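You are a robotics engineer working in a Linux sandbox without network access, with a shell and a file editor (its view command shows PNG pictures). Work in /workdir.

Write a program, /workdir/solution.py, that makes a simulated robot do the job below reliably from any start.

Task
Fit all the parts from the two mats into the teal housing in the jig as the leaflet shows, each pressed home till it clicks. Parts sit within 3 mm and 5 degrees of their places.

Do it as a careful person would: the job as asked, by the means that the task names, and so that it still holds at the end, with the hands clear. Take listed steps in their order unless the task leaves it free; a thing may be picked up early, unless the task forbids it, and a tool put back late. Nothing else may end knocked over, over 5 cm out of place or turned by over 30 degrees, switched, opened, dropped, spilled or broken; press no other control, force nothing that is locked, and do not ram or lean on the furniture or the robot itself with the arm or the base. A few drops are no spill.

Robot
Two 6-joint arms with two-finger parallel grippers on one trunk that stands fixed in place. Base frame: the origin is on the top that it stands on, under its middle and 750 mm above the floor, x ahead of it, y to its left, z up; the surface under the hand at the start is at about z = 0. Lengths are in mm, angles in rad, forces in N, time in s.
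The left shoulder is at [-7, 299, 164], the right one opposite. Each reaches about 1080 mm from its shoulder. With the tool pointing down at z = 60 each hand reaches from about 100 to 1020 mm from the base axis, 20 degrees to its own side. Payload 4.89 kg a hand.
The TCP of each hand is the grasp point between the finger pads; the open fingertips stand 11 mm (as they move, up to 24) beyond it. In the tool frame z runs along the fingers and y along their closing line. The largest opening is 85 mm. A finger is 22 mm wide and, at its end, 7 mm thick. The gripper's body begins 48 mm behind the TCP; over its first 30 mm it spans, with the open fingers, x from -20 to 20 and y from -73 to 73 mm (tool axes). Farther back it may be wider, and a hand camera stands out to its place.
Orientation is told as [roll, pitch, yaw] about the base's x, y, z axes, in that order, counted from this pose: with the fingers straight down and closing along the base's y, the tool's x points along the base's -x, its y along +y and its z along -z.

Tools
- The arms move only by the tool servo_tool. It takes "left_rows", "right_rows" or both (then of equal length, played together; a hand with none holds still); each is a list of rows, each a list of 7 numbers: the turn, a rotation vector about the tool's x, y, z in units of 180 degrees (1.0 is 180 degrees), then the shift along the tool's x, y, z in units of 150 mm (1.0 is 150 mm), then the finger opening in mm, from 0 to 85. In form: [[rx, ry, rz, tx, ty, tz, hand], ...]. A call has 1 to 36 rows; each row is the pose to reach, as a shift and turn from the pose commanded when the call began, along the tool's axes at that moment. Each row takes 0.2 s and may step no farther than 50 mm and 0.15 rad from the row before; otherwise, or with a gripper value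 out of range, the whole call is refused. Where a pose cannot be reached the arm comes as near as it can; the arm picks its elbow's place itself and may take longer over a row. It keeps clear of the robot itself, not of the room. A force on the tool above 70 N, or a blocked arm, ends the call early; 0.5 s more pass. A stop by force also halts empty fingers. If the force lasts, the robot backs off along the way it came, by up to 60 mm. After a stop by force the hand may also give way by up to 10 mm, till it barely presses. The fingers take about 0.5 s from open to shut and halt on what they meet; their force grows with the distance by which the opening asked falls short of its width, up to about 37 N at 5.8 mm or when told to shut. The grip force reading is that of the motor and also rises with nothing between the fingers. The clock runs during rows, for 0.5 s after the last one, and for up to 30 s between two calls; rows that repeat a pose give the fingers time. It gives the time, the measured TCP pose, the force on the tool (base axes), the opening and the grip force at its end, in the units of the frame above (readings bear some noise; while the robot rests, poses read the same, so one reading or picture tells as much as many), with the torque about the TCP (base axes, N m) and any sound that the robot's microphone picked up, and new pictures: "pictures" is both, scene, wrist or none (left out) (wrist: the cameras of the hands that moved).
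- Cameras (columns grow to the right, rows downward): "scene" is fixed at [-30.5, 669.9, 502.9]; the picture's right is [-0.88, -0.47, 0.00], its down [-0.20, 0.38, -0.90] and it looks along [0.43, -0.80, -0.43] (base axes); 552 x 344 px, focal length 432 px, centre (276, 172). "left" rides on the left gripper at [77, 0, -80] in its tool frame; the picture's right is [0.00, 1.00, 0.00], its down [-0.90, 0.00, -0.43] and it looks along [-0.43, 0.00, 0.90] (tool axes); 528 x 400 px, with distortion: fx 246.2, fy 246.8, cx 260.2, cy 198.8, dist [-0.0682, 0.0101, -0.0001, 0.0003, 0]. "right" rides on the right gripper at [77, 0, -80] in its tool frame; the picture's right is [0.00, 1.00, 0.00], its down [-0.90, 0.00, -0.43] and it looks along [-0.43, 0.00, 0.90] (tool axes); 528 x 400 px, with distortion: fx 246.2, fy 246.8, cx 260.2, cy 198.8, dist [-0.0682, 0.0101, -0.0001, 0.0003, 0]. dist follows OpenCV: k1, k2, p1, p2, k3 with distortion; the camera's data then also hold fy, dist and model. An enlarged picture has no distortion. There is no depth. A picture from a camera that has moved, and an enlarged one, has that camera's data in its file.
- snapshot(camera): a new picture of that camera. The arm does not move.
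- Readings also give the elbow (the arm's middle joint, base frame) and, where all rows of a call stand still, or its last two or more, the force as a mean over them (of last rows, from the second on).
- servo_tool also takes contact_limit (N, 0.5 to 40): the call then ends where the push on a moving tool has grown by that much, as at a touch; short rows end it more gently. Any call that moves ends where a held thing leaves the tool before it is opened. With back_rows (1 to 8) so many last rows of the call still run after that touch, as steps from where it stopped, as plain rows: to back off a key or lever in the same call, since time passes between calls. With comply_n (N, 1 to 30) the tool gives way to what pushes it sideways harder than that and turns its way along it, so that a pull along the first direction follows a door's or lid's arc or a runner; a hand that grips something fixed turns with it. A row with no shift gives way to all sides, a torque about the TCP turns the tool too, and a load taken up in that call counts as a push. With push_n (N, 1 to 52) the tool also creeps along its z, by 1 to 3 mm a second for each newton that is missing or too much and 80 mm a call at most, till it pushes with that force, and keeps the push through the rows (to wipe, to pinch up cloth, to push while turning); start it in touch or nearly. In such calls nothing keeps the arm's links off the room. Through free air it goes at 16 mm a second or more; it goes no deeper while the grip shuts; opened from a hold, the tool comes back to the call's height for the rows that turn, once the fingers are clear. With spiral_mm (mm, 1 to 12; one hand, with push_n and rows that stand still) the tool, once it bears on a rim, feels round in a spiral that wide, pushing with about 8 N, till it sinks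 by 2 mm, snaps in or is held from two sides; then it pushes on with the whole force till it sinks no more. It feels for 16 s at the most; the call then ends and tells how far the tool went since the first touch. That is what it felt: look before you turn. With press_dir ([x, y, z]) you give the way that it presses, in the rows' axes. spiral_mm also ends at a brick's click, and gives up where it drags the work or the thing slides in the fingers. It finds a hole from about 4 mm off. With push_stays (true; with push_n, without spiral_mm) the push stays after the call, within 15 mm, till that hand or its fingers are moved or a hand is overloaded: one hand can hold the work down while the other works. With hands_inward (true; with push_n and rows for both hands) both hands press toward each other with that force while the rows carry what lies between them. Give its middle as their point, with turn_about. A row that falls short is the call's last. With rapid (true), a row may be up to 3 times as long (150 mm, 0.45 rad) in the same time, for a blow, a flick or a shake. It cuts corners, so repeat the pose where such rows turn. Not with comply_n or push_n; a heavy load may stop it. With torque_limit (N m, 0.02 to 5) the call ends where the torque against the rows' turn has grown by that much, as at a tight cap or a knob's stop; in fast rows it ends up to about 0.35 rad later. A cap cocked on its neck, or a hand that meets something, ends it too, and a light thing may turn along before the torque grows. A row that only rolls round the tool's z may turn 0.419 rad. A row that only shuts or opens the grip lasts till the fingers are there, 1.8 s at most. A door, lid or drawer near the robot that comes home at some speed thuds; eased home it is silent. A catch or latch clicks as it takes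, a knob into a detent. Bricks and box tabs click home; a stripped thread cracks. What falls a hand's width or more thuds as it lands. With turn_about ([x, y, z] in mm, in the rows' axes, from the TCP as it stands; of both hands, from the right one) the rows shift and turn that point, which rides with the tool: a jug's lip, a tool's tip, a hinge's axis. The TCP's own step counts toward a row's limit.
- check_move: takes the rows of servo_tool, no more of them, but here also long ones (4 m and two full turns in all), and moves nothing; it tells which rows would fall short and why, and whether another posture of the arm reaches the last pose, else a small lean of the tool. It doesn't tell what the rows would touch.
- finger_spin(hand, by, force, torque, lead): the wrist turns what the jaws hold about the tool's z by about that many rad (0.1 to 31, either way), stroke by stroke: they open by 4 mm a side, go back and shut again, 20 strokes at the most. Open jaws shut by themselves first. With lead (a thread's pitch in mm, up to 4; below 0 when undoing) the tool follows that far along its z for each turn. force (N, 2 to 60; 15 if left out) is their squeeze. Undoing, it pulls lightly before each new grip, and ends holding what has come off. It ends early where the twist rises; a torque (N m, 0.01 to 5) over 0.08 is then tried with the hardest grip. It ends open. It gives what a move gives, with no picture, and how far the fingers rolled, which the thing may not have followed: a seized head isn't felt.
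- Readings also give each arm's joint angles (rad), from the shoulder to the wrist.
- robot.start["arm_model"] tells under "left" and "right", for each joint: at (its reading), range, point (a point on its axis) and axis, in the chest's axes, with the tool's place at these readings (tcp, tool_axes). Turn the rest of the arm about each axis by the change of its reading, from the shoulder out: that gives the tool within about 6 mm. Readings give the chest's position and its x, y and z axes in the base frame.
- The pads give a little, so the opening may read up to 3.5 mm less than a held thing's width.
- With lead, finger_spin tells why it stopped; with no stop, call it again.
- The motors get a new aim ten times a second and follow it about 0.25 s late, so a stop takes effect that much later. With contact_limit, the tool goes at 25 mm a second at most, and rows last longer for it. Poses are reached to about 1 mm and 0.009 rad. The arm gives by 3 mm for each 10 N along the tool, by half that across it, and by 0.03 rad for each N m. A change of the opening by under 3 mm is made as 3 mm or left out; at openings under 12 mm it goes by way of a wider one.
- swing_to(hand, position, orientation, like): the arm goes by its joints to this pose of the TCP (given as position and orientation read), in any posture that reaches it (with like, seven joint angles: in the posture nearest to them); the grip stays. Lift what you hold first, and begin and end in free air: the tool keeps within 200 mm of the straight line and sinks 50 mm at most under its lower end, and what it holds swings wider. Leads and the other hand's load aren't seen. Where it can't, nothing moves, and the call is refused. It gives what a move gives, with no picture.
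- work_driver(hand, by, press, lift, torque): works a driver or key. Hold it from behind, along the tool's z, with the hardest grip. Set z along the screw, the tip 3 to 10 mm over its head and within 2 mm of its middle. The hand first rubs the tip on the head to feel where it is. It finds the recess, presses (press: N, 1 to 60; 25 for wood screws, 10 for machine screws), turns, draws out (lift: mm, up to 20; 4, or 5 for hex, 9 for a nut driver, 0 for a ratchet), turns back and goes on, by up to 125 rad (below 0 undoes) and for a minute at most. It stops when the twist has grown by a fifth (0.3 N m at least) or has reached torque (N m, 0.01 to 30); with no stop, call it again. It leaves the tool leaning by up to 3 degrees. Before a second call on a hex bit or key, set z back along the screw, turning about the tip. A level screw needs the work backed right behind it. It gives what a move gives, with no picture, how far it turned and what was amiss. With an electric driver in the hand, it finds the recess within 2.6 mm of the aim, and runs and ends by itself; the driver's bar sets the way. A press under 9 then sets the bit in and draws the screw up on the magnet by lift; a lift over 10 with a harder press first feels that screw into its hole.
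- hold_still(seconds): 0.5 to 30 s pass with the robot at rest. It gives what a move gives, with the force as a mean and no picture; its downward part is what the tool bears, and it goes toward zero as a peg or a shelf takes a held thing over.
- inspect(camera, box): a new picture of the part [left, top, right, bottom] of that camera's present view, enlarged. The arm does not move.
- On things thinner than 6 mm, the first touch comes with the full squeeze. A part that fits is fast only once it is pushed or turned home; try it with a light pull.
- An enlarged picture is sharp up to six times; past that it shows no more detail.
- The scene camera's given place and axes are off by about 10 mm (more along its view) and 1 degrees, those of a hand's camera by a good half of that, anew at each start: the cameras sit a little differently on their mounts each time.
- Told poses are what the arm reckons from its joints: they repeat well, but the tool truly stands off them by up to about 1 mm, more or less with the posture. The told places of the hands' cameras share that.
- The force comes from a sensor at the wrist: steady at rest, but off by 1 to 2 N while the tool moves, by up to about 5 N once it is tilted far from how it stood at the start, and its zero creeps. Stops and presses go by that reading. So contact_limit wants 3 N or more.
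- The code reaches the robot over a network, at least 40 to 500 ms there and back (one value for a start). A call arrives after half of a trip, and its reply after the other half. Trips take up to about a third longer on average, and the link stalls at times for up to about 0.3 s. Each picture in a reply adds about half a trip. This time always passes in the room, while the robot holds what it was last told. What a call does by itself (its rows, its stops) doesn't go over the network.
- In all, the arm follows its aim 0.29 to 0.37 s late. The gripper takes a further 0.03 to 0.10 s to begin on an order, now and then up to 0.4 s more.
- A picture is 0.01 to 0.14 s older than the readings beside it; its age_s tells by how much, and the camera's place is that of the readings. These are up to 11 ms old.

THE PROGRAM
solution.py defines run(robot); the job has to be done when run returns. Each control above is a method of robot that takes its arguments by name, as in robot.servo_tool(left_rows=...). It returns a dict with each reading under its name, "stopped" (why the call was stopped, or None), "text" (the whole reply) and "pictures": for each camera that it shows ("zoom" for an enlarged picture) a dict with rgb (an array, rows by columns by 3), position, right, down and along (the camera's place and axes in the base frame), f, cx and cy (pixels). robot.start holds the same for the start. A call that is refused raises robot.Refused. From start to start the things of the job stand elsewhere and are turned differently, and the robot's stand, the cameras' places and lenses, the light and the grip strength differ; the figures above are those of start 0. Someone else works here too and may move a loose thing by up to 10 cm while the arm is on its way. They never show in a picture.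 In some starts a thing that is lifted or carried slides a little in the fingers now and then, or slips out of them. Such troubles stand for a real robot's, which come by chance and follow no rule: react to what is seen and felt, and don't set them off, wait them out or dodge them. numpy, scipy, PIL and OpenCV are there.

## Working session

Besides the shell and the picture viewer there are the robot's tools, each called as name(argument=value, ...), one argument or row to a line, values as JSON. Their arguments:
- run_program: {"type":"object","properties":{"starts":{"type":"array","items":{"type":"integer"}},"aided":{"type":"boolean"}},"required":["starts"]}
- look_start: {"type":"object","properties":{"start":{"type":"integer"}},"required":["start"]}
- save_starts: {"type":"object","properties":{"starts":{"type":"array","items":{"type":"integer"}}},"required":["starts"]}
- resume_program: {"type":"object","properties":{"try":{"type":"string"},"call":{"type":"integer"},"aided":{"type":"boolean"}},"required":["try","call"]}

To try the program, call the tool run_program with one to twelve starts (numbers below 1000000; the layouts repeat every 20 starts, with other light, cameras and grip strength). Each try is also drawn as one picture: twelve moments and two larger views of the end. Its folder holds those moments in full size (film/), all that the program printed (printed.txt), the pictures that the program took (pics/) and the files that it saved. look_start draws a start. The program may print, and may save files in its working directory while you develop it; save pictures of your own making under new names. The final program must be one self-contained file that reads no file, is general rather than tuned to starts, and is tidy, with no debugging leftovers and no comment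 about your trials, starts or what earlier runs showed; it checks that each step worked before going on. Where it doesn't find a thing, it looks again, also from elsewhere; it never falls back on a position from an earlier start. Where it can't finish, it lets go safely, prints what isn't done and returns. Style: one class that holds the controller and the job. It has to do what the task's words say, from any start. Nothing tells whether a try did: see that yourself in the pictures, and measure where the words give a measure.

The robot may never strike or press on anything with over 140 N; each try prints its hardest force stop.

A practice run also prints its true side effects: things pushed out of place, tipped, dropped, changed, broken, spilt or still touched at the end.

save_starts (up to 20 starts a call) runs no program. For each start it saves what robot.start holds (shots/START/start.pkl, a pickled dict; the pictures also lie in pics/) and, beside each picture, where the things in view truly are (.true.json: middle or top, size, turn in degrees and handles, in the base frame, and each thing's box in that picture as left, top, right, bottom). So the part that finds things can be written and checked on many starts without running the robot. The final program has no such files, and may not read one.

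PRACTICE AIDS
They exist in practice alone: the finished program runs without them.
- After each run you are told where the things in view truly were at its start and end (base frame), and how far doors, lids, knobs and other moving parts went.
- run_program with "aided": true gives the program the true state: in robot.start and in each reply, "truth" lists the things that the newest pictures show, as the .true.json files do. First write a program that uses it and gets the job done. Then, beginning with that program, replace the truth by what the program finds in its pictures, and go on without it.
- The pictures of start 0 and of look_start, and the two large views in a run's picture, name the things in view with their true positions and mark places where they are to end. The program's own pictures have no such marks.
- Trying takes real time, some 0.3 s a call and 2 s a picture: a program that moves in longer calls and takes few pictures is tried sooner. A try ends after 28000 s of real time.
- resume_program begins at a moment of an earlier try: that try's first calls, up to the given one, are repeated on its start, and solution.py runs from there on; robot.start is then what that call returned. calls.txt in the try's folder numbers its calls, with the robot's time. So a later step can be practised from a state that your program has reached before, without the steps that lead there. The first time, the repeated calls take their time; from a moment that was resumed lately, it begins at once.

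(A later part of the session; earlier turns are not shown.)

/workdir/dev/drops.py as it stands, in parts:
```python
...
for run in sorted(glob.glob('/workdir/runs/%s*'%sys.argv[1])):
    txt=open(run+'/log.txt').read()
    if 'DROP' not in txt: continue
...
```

run_program(
  starts=[1,2,3,4,5,6,7,8,9,10,11,12],
)

```text
start 1: the program ran to its end; ended at 4972 s after 2785 calls; force stops 0; side effects: none; picture: runs/037_start1/film.png
truly, at the start (base frame, mm): main camera middle [416.0, 91.0, 15.0], turned -92.0 degrees; wide-angle camera middle [418.0, 145.0, 14.0], turned -92.0 degrees; earpiece speaker middle [419.0, 197.0, 14.0], turned -92.0 degrees; selfie camera middle [421.0, 245.0, 14.0], turned -92.0 degrees; headphone socket middle [343.0, 249.0, 14.0], turned -92.0 degrees; mainboard middle [416.0, -244.0, 13.0], turned -89.0 degrees; battery pack middle [328.0, 104.0, 14.0], turned -92.0 degrees; side key module middle [331.0, -279.0, 13.0], turned -89.0 degrees; aerial module middle [332.0, -327.0, 13.0], turned -89.0 degrees; buzzer motor middle [234.0, 153.0, 13.0], turned -92.0 degrees; loudspeaker middle [232.0, 97.0, 14.0], turned -92.0 degrees; charging board middle [226.0, -249.0, 14.0], turned -89.0 degrees; card reader middle [418.0, -312.0, 12.0], turned -89.0 degrees; shield can middle [419.0, -366.0, 12.0], turned -89.0 degrees; charging coil middle [341.0, 188.0, 12.0], turned -92.0 degrees; link board middle [320.0, -231.0, 12.0], turned -89.0 degrees
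truly, at the end (base frame, mm): battery pack middle [300.0, -62.0, 14.0], turned -90.0 degrees; aerial module middle [280.0, -97.0, 13.0], turned -90.0 degrees; buzzer motor middle [96.0, 8.0, 5.0], turned 88.0 degrees; loudspeaker middle [239.0, -47.0, 14.0], turned -90.0 degrees; charging board middle [245.0, -84.0, 14.0], turned -90.0 degrees; charging coil middle [302.0, -62.0, 18.0], turned -90.0 degrees; link board middle [300.0, -97.0, 17.0], turned -90.0 degrees; long cover plate middle [239.0, -70.0, 18.0], turned -90.0 degrees
Not fitted: buzzer

start 2: the program ran to its end; ended at 2146 s after 1353 calls; force stops 0; side effects: none; picture: runs/037_start2/film.png
truly, at the start (base frame, mm): main camera middle [414.0, 160.0, 15.0], turned -80.0 degrees; wide-angle camera middle [405.0, 213.0, 14.0], turned -80.0 degrees; earpiece speaker middle [396.0, 265.0, 14.0], turned -80.0 degrees; selfie camera middle [388.0, 312.0, 14.0], turned -80.0 degrees; mainboard middle [351.0, -163.0, 13.0], turned -82.0 degrees; battery pack middle [325.0, 155.0, 14.0], turned -80.0 degrees; side key module middle [270.0, -206.0, 13.0], turned -82.0 degrees; aerial module middle [276.0, -254.0, 13.0], turned -82.0 degrees; buzzer motor middle [223.0, 185.0, 13.0], turned -80.0 degrees; loudspeaker middle [232.0, 130.0, 14.0], turned -80.0 degrees; card reader middle [360.0, -231.0, 12.0], turned -82.0 degrees; shield can middle [367.0, -284.0, 12.0], turned -82.0 degrees; charging coil middle [321.0, 240.0, 12.0], turned -80.0 degrees; link board middle [254.0, -160.0, 12.0], turned -82.0 degrees; long cover plate middle [210.0, 262.0, 12.0], turned -80.0 degrees; leaflet middle [614.0, -20.0, 133.0], turned -90.0 degrees
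truly, at the end (base frame, mm): main camera middle [375.0, 4.0, 15.0], turned -90.0 degrees; wide-angle camera middle [354.0, 4.0, 15.0], turned -90.0 degrees; earpiece speaker middle [380.0, -19.0, 14.0], turned -90.0 degrees; selfie camera middle [380.0, -36.0, 14.0], turned -90.0 degrees; mainboard middle [354.0, -31.0, 13.0], turned -89.0 degrees; battery pack middle [301.0, -12.0, 14.0], turned -90.0 degrees; side key module middle [319.0, -48.0, 13.0], turned -90.0 degrees; aerial module middle [281.0, -48.0, 13.0], turned -90.0 degrees; buzzer motor middle [255.0, 5.0, 14.0], turned -90.0 degrees; loudspeaker middle [239.0, 3.0, 14.0], turned -92.0 degrees; charging board middle [245.0, -34.0, 14.0], turned -90.0 degrees; card reader middle [354.0, -19.0, 17.0], turned -90.0 degrees; shield can middle [354.0, -35.0, 17.0], turned -90.0 degrees; charging coil middle [303.0, -12.0, 18.0], turned -90.0 degrees; link board middle [301.0, -47.0, 17.0], turned -89.0 degrees; short cover plate middle [378.0, -30.0, 18.0], turned -91.0 degrees
All parts clicked home.

start 3: the program ran to its end; ended at 5850 s after 3996 calls; force stops 11, the hardest at 78 N; side effects: none; picture: runs/037_start3/film.png
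truly, at the start (base frame, mm): main camera middle [390.0, 18.0, 15.0], turned -95.0 degrees; wide-angle camera middle [395.0, 71.0, 14.0], turned -95.0 degrees; earpiece speaker middle [400.0, 123.0, 14.0], turned -95.0 degrees; selfie camera middle [404.0, 171.0, 14.0], turned -95.0 degrees; headphone socket middle [327.0, 180.0, 14.0], turned -95.0 degrees; mainboard middle [386.0, -297.0, 13.0], turned -100.0 degrees; battery pack middle [303.0, 36.0, 14.0], turned -95.0 degrees; side key module middle [296.0, -313.0, 13.0], turned -100.0 degrees; aerial module middle [287.0, -361.0, 13.0], turned -100.0 degrees; buzzer motor middle [212.0, 90.0, 13.0], turned -95.0 degrees; loudspeaker middle [207.0, 35.0, 14.0], turned -95.0 degrees; charging board middle [199.0, -264.0, 14.0], turned -100.0 degrees; card reader middle [374.0, -364.0, 12.0], turned -100.0 degrees; shield can middle [365.0, -417.0, 12.0], turned -100.0 degrees; charging coil middle [321.0, 118.0, 12.0], turned -95.0 degrees; link board middle [295.0, -264.0, 12.0], turned -100.0 degrees
truly, at the end (base frame, mm): main camera middle [375.0, -96.0, 15.0], turned -90.0 degrees; wide-angle camera middle [354.0, -96.0, 15.0], turned -90.0 degrees; earpiece speaker middle [380.0, -119.0, 14.0], turned -89.0 degrees; selfie camera middle [364.0, -46.0, 6.0], turned 173.0 degrees; headphone socket middle [377.0, -149.0, 14.0], turned -90.0 degrees; mainboard middle [354.0, -131.0, 13.0], turned -90.0 degrees; battery pack middle [326.0, -127.0, 25.0], turned -78.0 degrees; side key module middle [319.0, -148.0, 13.0], turned -90.0 degrees; aerial module middle [280.0, -148.0, 13.0], turned -90.0 degrees; loudspeaker middle [239.0, -98.0, 14.0], turned -89.0 degrees; charging board middle [245.0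, -135.0, 14.0], turned -90.0 degrees; card reader middle [373.0, -92.0, 24.0], turned -100.0 degrees; shield can middle [354.0, -136.0, 17.0], turned -89.0 degrees; charging coil middle [327.0, -106.0, 29.0], turned -83.0 degrees; link board middle [356.0, -75.0, 24.0], turned -68.0 degrees; short cover plate middle [308.0, -194.0, 31.0], turned -68.0 degrees
Not fitted: selfie camera, card reader, battery, charging coil, link board, short cover, long cover

start 4: the program ran to its end; ended at 4794 s after 2892 calls; force stops 0; side effects: none; picture: runs/037_start4/film.png
truly, at the start (base frame, mm): main camera middle [395.0, 87.0, 15.0], turned -86.0 degrees; wide-angle camera middle [392.0, 141.0, 14.0], turned -86.0 degrees; earpiece speaker middle [389.0, 193.0, 14.0], turned -86.0 degrees; selfie camera middle [386.0, 241.0, 14.0], turned -86.0 degrees; headphone socket middle [308.0, 238.0, 14.0], turned -86.0 degrees; mainboard middle [402.0, -221.0, 13.0], turned -91.0 degrees; battery pack middle [307.0, 91.0, 14.0], turned -86.0 degrees; side key module middle [315.0, -251.0, 13.0], turned -91.0 degrees; aerial module middle [314.0, -299.0, 13.0], turned -91.0 degrees; buzzer motor middle [208.0, 131.0, 13.0], turned -86.0 degrees; loudspeaker middle [211.0, 76.0, 14.0], turned -86.0 degrees; charging board middle [212.0, -216.0, 14.0], turned -91.0 degrees; card reader middle [400.0, -289.0, 12.0], turned -91.0 degrees; shield can middle [399.0, -343.0, 12.0], turned -91.0 degrees; charging coil middle [311.0, 176.0, 12.0], turned -86.0 degrees; link board middle [307.0, -203.0, 12.0], turned -91.0 degrees
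truly, at the end (base frame, mm): main camera middle [375.0, -46.0, 15.0], turned -90.0 degrees; wide-angle camera middle [354.0, -46.0, 15.0], turned -90.0 degrees; earpiece speaker middle [380.0, -69.0, 14.0], turned -90.0 degrees; selfie camera middle [149.0, -100.0, 6.0], turned -125.0 degrees; mainboard middle [354.0, -81.0, 13.0], turned -90.0 degrees; battery pack middle [301.0, -62.0, 14.0], turned -90.0 degrees; side key module middle [319.0, -98.0, 13.0], turned -90.0 degrees; aerial module middle [281.0, -98.0, 13.0], turned -90.0 degrees; buzzer motor middle [255.0, -45.0, 14.0], turned -90.0 degrees; loudspeaker middle [239.0, -47.0, 14.0], turned -90.0 degrees; charging board middle [245.0, -84.0, 14.0], turned -91.0 degrees; card reader middle [354.0, -69.0, 17.0], turned -86.0 degrees; shield can middle [153.0, -94.0, 6.0], turned -129.0 degrees; charging coil middle [303.0, -62.0, 18.0], turned -90.0 degrees; link board middle [175.0, -168.0, 3.0], turned -88.0 degrees; short cover plate middle [378.0, -80.0, 18.0], turned -90.0 degrees
Not fitted: selfie camera, shield can, link board

start 5: the program ran to its end; ended at 8484 s after 4290 calls; force stops 2, the hardest at 78 N; side effects: none; picture: runs/037_start5/film.png
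truly, at the start (base frame, mm): mainboard middle [420.0, -237.0, 13.0], turned -85.0 degrees; battery pack middle [270.0, 107.0, 14.0], turned -61.0 degrees; side key module middle [338.0, -277.0, 13.0], turned -85.0 degrees; aerial module middle [342.0, -325.0, 13.0], turned -85.0 degrees; loudspeaker middle [190.0, 52.0, 14.0], turned -61.0 degrees; charging board middle [231.0, -254.0, 14.0], turned -85.0 degrees; card reader middle [427.0, -305.0, 12.0], turned -85.0 degrees; shield can middle [431.0, -359.0, 12.0], turned -85.0 degrees; charging coil middle [237.0, 185.0, 12.0], turned -61.0 degrees; link board middle [323.0, -230.0, 12.0], turned -85.0 degrees; short cover plate middle [244.0, -335.0, 12.0], turned -85.0 degrees; long cover plate middle [125.0, 169.0, 12.0], turned -61.0 degrees; leaflet middle [614.0, -70.0, 133.0], turned -90.0 degrees; scuffed housing middle [473.0, -70.0, 5.0], turned 3.0 degrees; parts mat middle [335.0, -309.0, 6.0], turned -85.0 degrees; parts mat middle [328.0, -680.0, 6.0], turned -90.0 degrees
truly, at the end (base frame, mm): mainboard middle [354.0, -81.0, 13.0], turned -90.0 degrees; battery pack middle [301.0, -165.0, 19.0], turned -96.0 degrees; side key module middle [319.0, -97.0, 13.0], turned -90.0 degrees; aerial module middle [280.0, -97.0, 13.0], turned -90.0 degrees; buzzer motor middle [255.0, -45.0, 14.0], turned -90.0 degrees; loudspeaker middle [239.0, -47.0, 14.0], turned -90.0 degrees; charging board middle [245.0, -84.0, 14.0], turned -90.0 degrees; charging coil middle [302.0, -61.0, 12.0], turned -90.0 degrees; link board middle [263.0, -158.0, 13.0], turned 90.0 degrees; short cover plate middle [378.0, -80.0, 18.0], turned -90.0 degrees; long cover plate middle [239.0, -70.0, 18.0], turned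 -90.0 degrees
Not fitted: earpiece, card reader, battery, charging coil, link board

start 6: the program ran to its end; ended at 2247 s after 1528 calls; force stops 0; side effects: none; picture: runs/037_start6/film.png
truly, at the start (base frame, mm): main camera middle [422.0, 193.0, 15.0], turned -95.0 degrees; wide-angle camera middle [427.0, 246.0, 14.0], turned -95.0 degrees; earpiece speaker middle [431.0, 298.0, 14.0], turned -95.0 degrees; selfie camera middle [434.0, 346.0, 14.0], turned -95.0 degrees; headphone socket middle [357.0, 354.0, 14.0], turned -95.0 degrees; mainboard middle [359.0, -129.0, 13.0], turned -106.0 degrees; battery pack middle [335.0, 209.0, 14.0], turned -95.0 degrees; side key module middle [267.0, -136.0, 13.0], turned -106.0 degrees; aerial module middle [254.0, -182.0, 13.0], turned -106.0 degrees; buzzer motor middle [243.0, 263.0, 13.0], turned -95.0 degrees; loudspeaker middle [239.0, 207.0, 14.0], turned -95.0 degrees; charging board middle [176.0, -76.0, 14.0], turned -106.0 degrees; charging coil middle [352.0, 292.0, 12.0], turned -95.0 degrees; link board middle [271.0, -87.0, 12.0], turned -106.0 degrees; long cover plate middle [249.0, 341.0, 12.0], turned -95.0 degrees; leaflet middle [614.0, 30.0, 133.0], turned -90.0 degrees
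truly, at the end (base frame, mm): main camera middle [375.0, 54.0, 15.0], turned -90.0 degrees; wide-angle camera middle [354.0, 54.0, 15.0], turned -90.0 degrees; earpiece speaker middle [380.0, 31.0, 14.0], turned -90.0 degrees; selfie camera middle [380.0, 14.0, 14.0], turned -90.0 degrees; headphone socket middle [378.0, 1.0, 14.0], turned -90.0 degrees; mainboard middle [354.0, 19.0, 13.0], turned -90.0 degrees; battery pack middle [301.0, 38.0, 14.0], turned -90.0 degrees; side key module middle [319.0, 3.0, 13.0], turned -91.0 degrees; aerial module middle [281.0, 3.0, 13.0], turned -90.0 degrees; buzzer motor middle [255.0, 55.0, 14.0], turned -90.0 degrees; loudspeaker middle [239.0, 53.0, 14.0], turned -90.0 degrees; charging board middle [245.0, 16.0, 14.0], turned -91.0 degrees; charging coil middle [303.0, 38.0, 18.0], turned -90.0 degrees; link board middle [293.0, -21.0, 11.0], turned -91.0 degrees; long cover plate middle [239.0, 30.0, 18.0], turned -91.0 degrees
Not fitted: link board

start 7: the program ran to its end; ended at 2061 s after 1341 calls; force stops 0; side effects: none; picture: runs/037_start7/film.png
truly, at the start (base frame, mm): main camera middle [397.0, 161.0, 15.0], turned -93.0 degrees; wide-angle camera middle [401.0, 215.0, 14.0], turned -93.0 degrees; earpiece speaker middle [404.0, 267.0, 14.0], turned -93.0 degrees; selfie camera middle [407.0, 315.0, 14.0], turned -93.0 degrees; headphone socket middle [329.0, 322.0, 14.0], turned -93.0 degrees; mainboard middle [347.0, -153.0, 13.0], turned -99.0 degrees; battery pack middle [310.0, 177.0, 14.0], turned -93.0 degrees; side key module middle [257.0, -172.0, 13.0], turned -99.0 degrees; aerial module middle [250.0, -219.0, 13.0], turned -99.0 degrees; buzzer motor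 middle [217.0, 228.0, 13.0], turned -93.0 degrees; loudspeaker middle [214.0, 173.0, 14.0], turned -93.0 degrees; charging board middle [159.0, -125.0, 14.0], turned -99.0 degrees; card reader middle [337.0, -220.0, 12.0], turned -99.0 degrees; shield can middle [329.0, -274.0, 12.0], turned -99.0 degrees; charging coil middle [325.0, 260.0, 12.0], turned -93.0 degrees; link board middle [254.0, -123.0, 12.0], turned -99.0 degrees
truly, at the end (base frame, mm): main camera middle [390.0, 114.0, 9.0], turned -135.0 degrees; wide-angle camera middle [354.0, 54.0, 15.0], turned -90.0 degrees; earpiece speaker middle [380.0, 31.0, 14.0], turned -88.0 degrees; selfie camera middle [380.0, 13.0, 14.0], turned -93.0 degrees; mainboard middle [354.0, 19.0, 13.0], turned -90.0 degrees; battery pack middle [301.0, 38.0, 14.0], turned -90.0 degrees; aerial module middle [281.0, 2.0, 13.0], turned -91.0 degrees; buzzer motor middle [255.0, 55.0, 14.0], turned -90.0 degrees; loudspeaker middle [239.0, 52.0, 14.0], turned -90.0 degrees; charging board middle [245.0, 15.0, 14.0], turned -90.0 degrees; card reader middle [354.0, 31.0, 17.0], turned -92.0 degrees; shield can middle [354.0, 14.0, 17.0], turned -90.0 degrees; charging coil middle [303.0, 38.0, 18.0], turned -89.0 degrees; link board middle [301.0, 2.0, 17.0], turned -90.0 degrees; short cover plate middle [378.0, 20.0, 18.0], turned -91.0 degrees; long cover plate middle [239.0, 30.0, 18.0], turned -90.0 degrees
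Not fitted: main camera

start 8: the program ran to its end; ended at 3990 s after 2914 calls; force stops 0; side effects: none; picture: runs/037_start8/film.png
truly, at the start (base frame, mm): main camera middle [375.0, 175.0, 15.0], turned -96.0 degrees; wide-angle camera middle [381.0, 229.0, 14.0], turned -96.0 degrees; earpiece speaker middle [387.0, 280.0, 14.0], turned -96.0 degrees; selfie camera middle [392.0, 328.0, 14.0], turned -96.0 degrees; headphone socket middle [315.0, 339.0, 14.0], turned -96.0 degrees; mainboard middle [453.0, -142.0, 13.0], turned -87.0 degrees; battery pack middle [289.0, 195.0, 14.0], turned -96.0 degrees; side key module middle [369.0, -179.0, 13.0], turned -87.0 degrees; aerial module middle [372.0, -227.0, 13.0], turned -87.0 degrees; buzzer motor middle [198.0, 251.0, 13.0], turned -96.0 degrees; loudspeaker middle [192.0, 196.0, 14.0], turned -96.0 degrees; charging board middle [263.0, -153.0, 14.0], turned -87.0 degrees; card reader middle [457.0, -210.0, 12.0], turned -87.0 degrees; shield can middle [460.0, -264.0, 12.0], turned -87.0 degrees; charging coil middle [308.0, 277.0, 12.0], turned -96.0 degrees; link board middle [356.0, -132.0, 12.0], turned -87.0 degrees
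truly, at the end (base frame, mm): main camera middle [375.0, 54.0, 15.0], turned -92.0 degrees; wide-angle camera middle [379.0, 191.0, 6.0], turned 37.0 degrees; battery pack middle [301.0, 38.0, 14.0], turned -90.0 degrees; aerial module middle [281.0, 3.0, 13.0], turned -89.0 degrees; buzzer motor middle [255.0, 55.0, 14.0], turned -90.0 degrees; loudspeaker middle [239.0, 53.0, 14.0], turned -91.0 degrees; charging board middle [245.0, 16.0, 14.0], turned -90.0 degrees; charging coil middle [303.0, 38.0, 18.0], turned -90.0 degrees; link board middle [301.0, 3.0, 17.0], turned -90.0 degrees; short cover plate middle [378.0, 20.0, 18.0], turned -91.0 degrees; long cover plate middle [239.0, 30.0, 18.0], turned -90.0 degrees
Not fitted: wide-angle camera, selfie camera, shield can

start 9: the program ran to its end; ended at 3412 s after 1825 calls; force stops 0; side effects: none; picture: runs/037_start9/film.png
truly, at the start (base frame, mm): main camera middle [436.0, 135.0, 15.0], turned -75.0 degrees; wide-angle camera middle [422.0, 187.0, 14.0], turned -75.0 degrees; earpiece speaker middle [409.0, 237.0, 14.0], turned -75.0 degrees; selfie camera middle [396.0, 284.0, 14.0], turned -75.0 degrees; mainboard middle [407.0, -230.0, 13.0], turned -80.0 degrees; battery pack middle [349.0, 121.0, 14.0], turned -75.0 degrees; side key module middle [328.0, -277.0, 13.0], turned -80.0 degrees; aerial module middle [337.0, -324.0, 13.0], turned -80.0 degrees; loudspeaker middle [259.0, 87.0, 14.0], turned -75.0 degrees; charging board middle [220.0, -264.0, 14.0], turned -80.0 degrees; card reader middle [419.0, -297.0, 12.0], turned -80.0 degrees; shield can middle [429.0, -350.0, 12.0], turned -80.0 degrees; charging coil middle [336.0, 205.0, 12.0], turned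 -75.0 degrees; link board middle [309.0, -232.0, 12.0], turned -80.0 degrees; short cover plate middle [240.0, -344.0, 12.0], turned -80.0 degrees; leaflet middle [614.0, -70.0, 133.0], turned -90.0 degrees
truly, at the end (base frame, mm): main camera middle [375.0, -46.0, 15.0], turned -89.0 degrees; wide-angle camera middle [354.0, -46.0, 15.0], turned -90.0 degrees; earpiece speaker middle [380.0, -69.0, 14.0], turned -90.0 degrees; selfie camera middle [400.0, -5.0, 3.0], turned 99.0 degrees; battery pack middle [301.0, -62.0, 14.0], turned -90.0 degrees; aerial module middle [281.0, -97.0, 13.0], turned -90.0 degrees; buzzer motor middle [255.0, -45.0, 14.0], turned -90.0 degrees; loudspeaker middle [239.0, -47.0, 14.0], turned -89.0 degrees; charging board middle [245.0, -84.0, 14.0], turned -90.0 degrees; charging coil middle [303.0, -62.0, 18.0], turned -91.0 degrees; link board middle [301.0, -97.0, 17.0], turned -90.0 degrees; short cover plate middle [378.0, -80.0, 18.0], turned -91.0 degrees; long cover plate middle [239.0, -70.0, 18.0], turned -90.0 degrees
Not fitted: selfie camera

start 10: the program ran to its end; ended at 2876 s after 2630 calls; force stops 0; side effects: none; picture: runs/037_start10/film.png
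truly, at the start (base frame, mm): main camera middle [360.0, 50.0, 15.0], turned -78.0 degrees; mainboard middle [387.0, -283.0, 13.0], turned -74.0 degrees; battery pack middle [272.0, 41.0, 14.0], turned -78.0 degrees; side key module middle [313.0, -338.0, 13.0], turned -74.0 degrees; aerial module middle [327.0, -384.0, 13.0], turned -74.0 degrees; loudspeaker middle [180.0, 11.0, 14.0], turned -78.0 degrees; charging board middle [205.0, -336.0, 14.0], turned -74.0 degrees; card reader middle [406.0, -348.0, 12.0], turned -74.0 degrees; shield can middle [421.0, -400.0, 12.0], turned -74.0 degrees; charging coil middle [264.0, 125.0, 12.0], turned -78.0 degrees; link board middle [290.0, -294.0, 12.0], turned -74.0 degrees; short cover plate middle [233.0, -413.0, 12.0], turned -74.0 degrees; long cover plate middle [152.0, 142.0, 12.0], turned -78.0 degrees; leaflet middle [614.0, -120.0, 133.0], turned -90.0 degrees; scuffed housing middle [473.0, -120.0, 5.0], turned 3.0 degrees; teal housing middle [308.0, -120.0, 15.0], turned -90.0 degrees
truly, at the end (base frame, mm): main camera middle [375.0, -96.0, 15.0], turned -89.0 degrees; mainboard middle [354.0, -131.0, 13.0], turned -90.0 degrees; battery pack middle [301.0, -112.0, 14.0], turned -90.0 degrees; side key module middle [319.0, -148.0, 13.0], turned -89.0 degrees; aerial module middle [281.0, -148.0, 13.0], turned -90.0 degrees; buzzer motor middle [255.0, -95.0, 14.0], turned -89.0 degrees; loudspeaker middle [137.0, -132.0, 8.0], turned 139.0 degrees; charging board middle [245.0, -135.0, 14.0], turned -90.0 degrees; card reader middle [354.0, -119.0, 17.0], turned -90.0 degrees; shield can middle [354.0, -136.0, 17.0], turned -91.0 degrees; charging coil middle [303.0, -112.0, 18.0], turned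 -90.0 degrees; link board middle [301.0, -148.0, 17.0], turned -90.0 degrees; short cover plate middle [378.0, -130.0, 18.0], turned -91.0 degrees; long cover plate middle [239.0, -120.0, 18.0], turned -90.0 degrees
Not fitted: loudspeaker

start 11: the program ran to its end; ended at 3797 s after 2988 calls; force stops 0; side effects: none; picture: runs/037_start11/film.png
truly, at the start (base frame, mm): mainboard middle [344.0, -153.0, 13.0], turned -99.0 degrees; battery pack middle [318.0, 216.0, 14.0], turned -91.0 degrees; charging board middle [157.0, -124.0, 14.0], turned -99.0 degrees; charging coil middle [329.0, 300.0, 12.0], turned -91.0 degrees; link board middle [252.0, -123.0, 12.0], turned -99.0 degrees; short cover plate middle [150.0, -206.0, 12.0], turned -99.0 degrees; long cover plate middle [224.0, 342.0, 12.0], turned -91.0 degrees; leaflet middle [614.0, 30.0, 133.0], turned -90.0 degrees; scuffed housing middle [473.0, 30.0, 5.0], turned 3.0 degrees; parts mat middle [315.0, 279.0, 6.0], turned -91.0 degrees; teal housing middle [308.0, 30.0, 15.0], turned -90.0 degrees
truly, at the end (base frame, mm): mainboard middle [354.0, 19.0, 13.0], turned -90.0 degrees; battery pack middle [300.0, 38.0, 14.0], turned -90.0 degrees; aerial module middle [280.0, 2.0, 13.0], turned -90.0 degrees; buzzer motor middle [255.0, 55.0, 14.0], turned -92.0 degrees; loudspeaker middle [239.0, 52.0, 14.0], turned -89.0 degrees; charging board middle [245.0, 15.0, 14.0], turned -90.0 degrees; charging coil middle [302.0, 38.0, 18.0], turned -90.0 degrees; short cover plate middle [378.0, 20.0, 18.0], turned -91.0 degrees; long cover plate middle [239.0, 30.0, 18.0], turned -90.0 degrees
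Not fitted: earpiece, side key, shield can, link board

start 12: the program ran to its end; ended at 3253 s after 1862 calls; force stops 0; side effects: none; picture: runs/037_start12/film.png
truly, at the start (base frame, mm): main camera middle [460.0, 100.0, 15.0], turned -82.0 degrees; wide-angle camera middle [452.0, 153.0, 14.0], turned -82.0 degrees; earpiece speaker middle [444.0, 205.0, 14.0], turned -82.0 degrees; selfie camera middle [438.0, 252.0, 14.0], turned -82.0 degrees; headphone socket middle [360.0, 243.0, 14.0], turned -82.0 degrees; mainboard middle [429.0, -213.0, 13.0], turned -77.0 degrees; battery pack middle [371.0, 97.0, 14.0], turned -82.0 degrees; side key module middle [353.0, -263.0, 13.0], turned -77.0 degrees; aerial module middle [363.0, -310.0, 13.0], turned -77.0 degrees; buzzer motor middle [269.0, 129.0, 13.0], turned -82.0 degrees; loudspeaker middle [277.0, 73.0, 14.0], turned -82.0 degrees; charging board middle [244.0, -255.0, 14.0], turned -77.0 degrees; card reader middle [444.0, -279.0, 12.0], turned -77.0 degrees; shield can middle [456.0, -332.0, 12.0], turned -77.0 degrees; charging coil middle [369.0, 182.0, 12.0], turned -82.0 degrees; link board middle [332.0, -219.0, 12.0], turned -77.0 degrees
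truly, at the end (base frame, mm): main camera middle [375.0, -46.0, 15.0], turned -89.0 degrees; wide-angle camera middle [354.0, -46.0, 15.0], turned -90.0 degrees; earpiece speaker middle [380.0, -69.0, 14.0], turned -90.0 degrees; selfie camera middle [380.0, -86.0, 14.0], turned -90.0 degrees; mainboard middle [354.0, -81.0, 13.0], turned -90.0 degrees; battery pack middle [301.0, -62.0, 14.0], turned -90.0 degrees; aerial module middle [281.0, -97.0, 13.0], turned -90.0 degrees; buzzer motor middle [265.0, 23.0, 5.0], turned 91.0 degrees; loudspeaker middle [239.0, -47.0, 14.0], turned -90.0 degrees; charging board middle [245.0, -84.0, 14.0], turned -90.0 degrees; card reader middle [354.0, -69.0, 17.0], turned -89.0 degrees; shield can middle [354.0, -85.0, 17.0], turned -90.0 degrees; charging coil middle [303.0, -62.0, 18.0], turned -90.0 degrees; link board middle [301.0, -97.0, 17.0], turned -91.0 degrees; short cover plate middle [378.0, -80.0, 18.0], turned -90.0 degrees; long cover plate middle [239.0, -70.0, 18.0], turned -90.0 degrees
Not fitted: buzzer
```

```bash
cd /workdir; python3 dev/drops.py 037 | cut -c1-260
```

```text
## uns/037_start1
  buzzer  @255,-44c656 |P.44 L1#138 L.72 L.94 L.86 L.71 L.79 L1 A.00 z0.9 w16 b6.4 g16.1/28 LEFT |P.55 L.48 L.56 L.52 |P.54 L.83 |P.39 L.83 A.89 z0.5 w16 b-5.0 |P.40 L.78 L.00 L.79 |P.37 L.89 |P.39 L.83 |P.39 L
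## ns/037_start10
  loudspeaker  @238,-99c810 |P.55 L1#163 A.00 z0.5 w21 b5.5 g20.8/17 |P.29 L.83 A.00 z0.3 w21 b-5.0 |P.33 L.92 A.00 z0.8 w21 b-5.0 |P.32 L.83 A.00 z-0.1 w21 b-5.0 |P.32 L.88 A.00 z-0.1 w21 b-5.0 |P.32 L.88 A.00 z0.2
## ns/037_start11
  earpiece  @379,30c418 |P.59 L1#93 A.65 z0.8 w18 b-1.9 |P.61 L1 A.69 z0.9 w18 b-1.0 |P.62 L1 A.73 z0.6 w18 b-1.7 |P.63 L1 A.73 z1.4 w18 b-1.0 |P.63 L1 A.69 z0.8 w18 b-1.8 |P.64 L1 A.73 z1.4 w18 b-0.9 |P.61 L1 A.
  side key  @285,-92c1033 |P.33 L1#234 A.88 z3.5 w34 b3.8 g34.0/12 |P.44 L.96 A.38 |P.44 L.96 A.42 |P.43 L.92 A.46 |P.44 L.96 A.29 |P.44 L.96 A.42 |P.44 L.92 A.38 |P.44 L.96 A.92 z0.6 w34 b-5.0 |P.44 L.96 A.50 |P
  shield can  @358,-115c1260 |P.58 L1#314 A.68 z3.2 w12 b3.1 g11.9/13 |P.63 L.61 L.73 L.73 L.70 L.70 L.55 L.64 L.82 A.61 z17.1 w12 b9.9 g9.2/7 |P.64 L.66 L.61 L.80 A.59 |P.64 L.70 L.64 L.70 L.82 A.55 |P.65 L.70 L.6
  link board  L.59#466 L.59#467 L.61#468 L.50 |P.58 L.91 |P.59 L.70 L.73 L.64 L.68 L.68 L.89 |P.58 L.93 |P.58 L.95 |P.58 L.89 |P.59 L.86 |P.59 L.93 |P.57 L.89 |P.58 L.91 |P.59 L.91 |P.57 L.95 |P.58 L.70 L.82 |P.58 
## ns/037_start12
  buzzer  @256,-45c896 |P.48 L.61#178 L.56 L.52 L.59 L.59 L.52 L.57 L.46 |P.57 L.78 L.83 A.73 z2.5 w16 b-5.0 |P.61 L.63 L.57 L1 |P.61 L.57 L1 |P.63 L.61 L.56 L1 |P.62 L.52 L1 |P.60 L.61 L.61 L.69 L.83 A.55 |P.6
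## uns/037_start2
## uns/037_start3
  selfie camera  @372,-136c471 |P.59 L.83#98 L.83 L.94 L1 L.72 L1 A.78 z-7.0 w11 b-5.0 |P.58 L1 L.94 L.89 L.94 L.94 L1 L1 A.67 z12.3 w11 b-5.0 |P.54 L.89 L.94 L.94 L.94 L1 L1 L1 A.00 z5.2 w11 b-5.0 |P.57 L.94 L.94 L.9
  card reader  @381,-268c1502 |P.74 L.94#344 A.94 z10.9 w16 b4.7 g17.7/24 rel L.00 |P.52 L.90 A.47 |P.52 L.56 L.94 A.12 |P.52 L.55 L.56 L.67 L.73 L.78 L.72 L.89 A.89 z3.4 w17 b-5.0 |P.55 L.94 A.39 |P.57 L.94 A.92 z2
  battery  @299,-115c2197 |P.65 L1#452 A.94 z24.0 w73 b4.5 g72.8/14 rel L.13 |P.67 L.95 A.95 z26.3 w73 b4.5 g72.8/14 rel L.52 L.47 L.53 |P.60 L.93 A.97 z26.4 w73 b4.1 g72.8/16 rel L.36 |P.60 L.93 A.97 z26.6 w73 
  charging coil  @319,14c2939 |P.81 L1#600 A.00 z11.3 w44 b10.7 g45.0/11 |P.58 L.43 L.43 L.34 L.47 |P.74 L.40 L.29 |P.31 |P |P |P |P |P |P |P |P |P |P
  link board  L.05#620 L.05#621 |P.52 L.27 L.27 L.30 L.30 L.27 |P |P |P |P |P |P |P |P |P |P |P |P
  short cover  L.01#631 |P.32 |P |P |P |P |P |P |P |P |P |P |P |P
  long cover  @234,47c3068 |P.82 L1#642 A.00 z3.4 w62 b3.6 g61.1/8 LEFT rel L1 pre L1 sli pre L1 sli pre L1 sli pre L1 sli pre L.99 sli pre L1 sli pre L.53 L.99 sli pre L.44 L.53 L.24 |P.78 L.97 A.00 z21.8 w62 b2.9
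## uns/037_start4
  selfie camera  @391,4c469 |P.64 L1#93 L1 L.56 L.49 L.52 L.48 L.46 L.60 L.49 L.96 |P.62 L.43 L.49 L.45 L.48 L.40 L1 A.00 z1.5 w11 b7.2 g11.1/19 |P.43 L.94 A.00 z0.4 w11 b-5.0 |P.42 L.94 A.00 z0.8 w11 b-5.0 |P.44 L.89
  shield can  @354,-86c1857 |P.64 L.66#241 L.68 L.66 L.68 L.59 L.64 L.66 L.73 L.55 L.61 L.68 L.61 L.66 L.61 L.64 L1 A.71 z5.5 w20 b7.1 g15.1/0 |P.66 L.73 L.61 L.68 L.52 L.57 L.66 L.66 L.68 L.64 L.57 L1 A.00 z-0.4 w
  link board  @304,-120c2393 |P.71 L.66#362 L.70 L.64 L.52 L.61 L.59 L.61 L.68 L.65 L.70 L.68 L.70 L.66 L1 A.00 z0.6 w9 b-0.1 g8.8/23 LEFT |P.66 L.70 L.68 L.82 A.66 z21.2 w9 b21.0 g6.1/0 |P.65 L.68 L.55 L.68 L.73 L
## uns/037_start5
  earpiece  @364,38c371 |P.56 L1#81 A.77 z0.3 w18 b-5.0 |P.49 L.95 A.91 z0.8 w18 b-5.0 |P.49 L1 A.77 z0.5 w18 b-5.0 |P.50 L1 A.86 z1.0 w18 b-5.0 |P.51 L.91 A.86 z0.5 w18 b-5.0 |P.50 L.86 A.91 z0.1 w18 b-5.0 |P.49
  card reader  @416,-220c1196 |P.74 L.94#271 A.94 z11.0 w16 b4.5 g17.9/23 rel L.94 sli L.42 L.39 |P.50 L.87 A.43 |P.52 L.83 A.40 |P.52 L.83 A.40 |P.56 L.83 A.50 |P.52 L.87 A.50 |P.52 L.83 A.50 |P.52 L.83 A.43 |P.50 
  battery  @286,35c1473 |P.74 L.88#361 A.96 z9.2 w73 b4.2 g72.8/16 rel L.32 |P.58 L.52 L.73 L.67 L.81 A.31 |P.57 L.54 L.77 L.71 L.83 A.19 |P.57 L.52 L.81 A.44 |P.55 L.52 L.81 A.33 |P.56 L.53 L.77 L.83 A.31 |P.56
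  charging coil  @262,114c2013 |P.80 L1#518 A.91 z3.4 w44 b2.9 g43.5/7 rel L.19 |P.73 L.93 A.84 z17.9 w40 b-11.3 |P.77 L.93 A.75 z17.4 w44 b3.2 LEFT g41.6/0 |P.77 L.93 A.79 z17.1 w40 b-12.7 |P.78 L.93 A.80 z17.4 w44 b
  link board  L.18#676 |P.73 L.61#681 L.59 L.51 L.64 L.66 L.43 L.55 L.57 L.68 L.56 |P.65 L.64 L.61 L.50 L.61 L.61 L.61 L.59 L.55 L.57 |P.47 L.32 L.36 L.27 L.18 L.32 |P |P |P |P |P |P |P |P |P |P
## uns/037_start6
  link board  @294,-17c1133 |P.86 L.89#216 A.82 z12.4 w9 b2.7 g5.9/0 |P.85 L.89 A.77 z15.0 w9 b1.3 g5.9/0 |P.86 L.89 A.93 z13.9 w9 b1.2 g5.9/0 |P.85 L.89 A.80 z15.5 w9 b1.3 g5.9/0 |P.85 L.89 A.77 z14.8 w9 b1.1 g5.9
## uns/037_start7
  main camera  @380,76c304 |P.63 L.56#70 L.57 L.54 L.51 L.53 |P.60 L.58 L1 L.88 L.40 L.96 L.83 L.79 L.51 L.47 L.44 |P.54 L.67 L1 A.00 z-6.0 w18 b-4.7 |P.53 L.46 L.49 L.92 |P.54 L.41 L.47 L.50 L.50 L.45 |P |P |P |P |
## uns/037_start8
  wide-angle camera  @375,145c243 |P.53 L1#59 A.57 |P.52 L1 A.00 z3.9 w14 b3.2 g8.4/0 |P.52 L.93 A.93 z5.7 w14 b-5.0 |P.52 L.93 A.71 z3.5 w14 b-5.0 |P.52 L.89 A.89 z5.7 w14 b-5.0 |P.52 L.89 A.71 z3.8 w14 b-5.0 |P.51 L.96 
  selfie camera  @401,125c637 |P.59 L.52#167 L.52 L.60 L.62 L.62 L.48 L1 A.00 z1.1 w11 b7.2 g10.8/19 |P.51 L.52 L1 A.00 z2.4 w11 b5.1 g10.8/21 |P.52 L.96 A.71 z2.8 w11 b6.6 LEFT g6.0/0 |P.37 L1 A.75 z3.5 w11 b8.5 g10.
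  shield can  @425,-110c1488 |P.55 L1#320 A.00 z2.6 w12 b3.4 g12.0/18 |P.63 L.70 L.59 L.64 L.70 L.75 L.75 L.75 L.80 A.86 z16.0 w12 b-0.2 g8.0/0 |P.67 L.75 L.64 L.66 L.73 L.84 A.77 z3.6 w12 b-10.2 |P.67 L.73 L.75 L.
## uns/037_start9
  selfie camera  @379,-63c466 |P.59 L.94#100 L.83 L.89 L1 A.89 z-4.2 w11 b-5.0 |P.59 L.94 A.61 z10.4 w11 b-5.0 |P.58 L.94 L1 L.94 L.94 L.83 L.94 L1 L1 L1 L.45 L.48 L1 A.00 z-3.6 w11 b-15.6 |P.57 L1 A.78 z5.7 w11 b-5.0
```

```bash
cd /workdir && cat > dev/blk.py <<'EOF'
import sys,glob,re
# blk.py run start part [maxlines]
run=glob.glob('/workdir/runs/%s_start%s'%(sys.argv[1],sys.argv[2]))[0]
txt=open(run+'/log.txt').read()
n=int(sys.argv[4]) if len(sys.argv)>4 else 40
for blk in txt.split('\n== ')[1:]:
    if blk.startswith(sys.argv[3]):
        L=blk.split('\n')
        k=[i for i,l in enumerate(L) if 'DROP' in l]
        a=k[0] if k and len(sys.argv)<6 else 0
        print('\n'.join(re.sub(r' +',' ',l)[:170] for l in L[a:a+n]))
EOF
python3 dev/blk.py 037 3 card 26 all; echo; python3 dev/blk.py 037 5 card 30 all; python3 dev/drops.py 037 all | grep -c OK; grep -c DROP runs/037*/log.txt | cut -d: -f2 | paste -sd+ | bc
```

```text
card reader 2260.40 c1485
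 look #338 c1488 0.94 [ 373.33 -363.55 13.28] deg[ 0.4 -0.2 -10.1]
 cost 4.97 direct True spare 10
 again #339 c1493 0.94 [ 373.31 -363.36 13.39] deg[ 0. 0.2 -10.2]
 support 10.24 0.44 0.47 0.00
 grasp [-2. 0. 20.18] deg[0. 0. 0.] 17.00
 settle 2 [ 0.05 -0.2 -0.08]
 bite 3.88 False 0.70
 grip 17.10 15.10 [-0.2, 0.6, 0.7] c1499
 DROP [ 381.9 -268.8 56.1] None c1502
 peaks card reader 0.74(382,-303,0) 0.40(460,-192,51) 0.37(382,-298,25) 0.33(455,-194,25) 0.29(326,-266,51)
 bare 0.62(382,-305)[16. 17. 3.]
 look #344 c1511 0.94 [ 381.78 -303.91 13.09] deg[-1.1 -2.6 -7.2]
 cost 16.34 direct True spare 10
 again #345 c1516 0.94 [ 382.05 -303.6 13.33] deg[ 0.2 0.1 -7.2]
 support 10.87 -0.18 0.55 0.00
 grasp [-0. -6.3 21.42] deg[-6.7 6.7 89.8] 16.00
 settle 1 [ 0.31 0.27 -0.27]
 bite 4.72 False 0.80
 grip 17.70 24.70 [-0.1, 0.0, 0.4] c1521
 inhand #346 c1527 0.94 [-0.85 -0.12 -0.15] deg[ 2.8 0.2 -0. ]
 ! c1529 stopped in row 3 (right hand): the force on the tool changed by as much as {}
 lower 3.04 stopped in row 3 (right hand): the force on the tool changed by as much as was asked; the commanded pose now lies on the row's line, as far along as the tool 
 ! c1536 stopped in row 2 (right hand): the force on the tool passed its limit at 74 {}
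 release [ 2. 2.17 17.67] deg[ 0.9 -0.3 -0.3] [-0.8, 0.6, 9.9]
 look #347 c1540 0.00 [ 344.08 -112.24 18.74] deg[-0. 0.2 -2.8]

card reader 2686.80 c1181
 look #265 c1184 0.92 [ 427.5 -305.32 13.88] deg[-0.2 -0.3 5.1]
 cost 4.97 direct True spare 10
 again #266 c1189 0.94 [ 427.59 -305.34 14.07] deg[0.1 0.1 5.2]
 support 11.20 0.16 0.47 0.00
 grasp [-2. 0. 20.18] deg[0. 0. 0.] 17.00
 settle 0 [0.17 0.13 0.03]
 bite 3.77 False 0.90
 grip 17.30 18.90 [-0.7, 1.0, 1.1] c1193
 DROP [ 416.2 -220. 56.4] None c1196
 peaks card reader 0.74(419,-227,0) 0.42(464,-143,51) 0.37(419,-221,25) 0.29(425,-226,0) 0.29(458,-145,25)
 bare
 look #271 c1205 0.94 [ 420.11 -227.26 13.66] deg[ 0.1 -2.6 2.9]
 cost 8.72 direct True spare 10
 again #272 c1210 0.94 [ 419.79 -227.19 13.72] deg[-0. -0.1 2.9]
 support 10.97 0.39 0.54 0.00
 grasp [-0. -6.3 21.42] deg[-6.7 6.7 89.8] 16.00
 settle 2 [-0.3 -0.06 -0.05]
 bite 4.50 False 1.00
 grip 17.90 23.40 [-1.0, 0.7, 0.7] c1216
 inhand #273 c1220 0.89 [-0.37 0.62 -0.08] deg[0.3 0.2 2. ]
 ! c1222 stopped in row 3 (right hand): the force on the tool changed by as much as {}
 lower 3.58 stopped in row 3 (right hand): the force on the tool changed by as much as was asked; the commanded pose now lies on the row's line, as far along as the tool 
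 ! c1230 stopped in row 7 (right hand): the force on the tool passed its limit at 78 {}
 release [ 1.24 1.29 16.56] deg[ 1.5 0.4 -0.4] [-1.5, 0.8, 4.9]
 look #274 c1234 0.94 [356.3 -72.55 37.9 ] deg[ 6.7 0.1 -2.7]
 lies [ 1.6 -3.42 19.57] deg[ 6.8 0.1 -2.7] miss 4.35
 poke [ 0. 0. 23.6] 0.00 0
 slid [0.18 0.12 1.2 ] deg[ 0. -0. 0.1] [-1. 0.3 3. ] 
 look #275 c1243 0.42 [359.55 -71.84 22.9 ] deg[17.4 -7.6 -1.6]
188bash: bc: command not found
```

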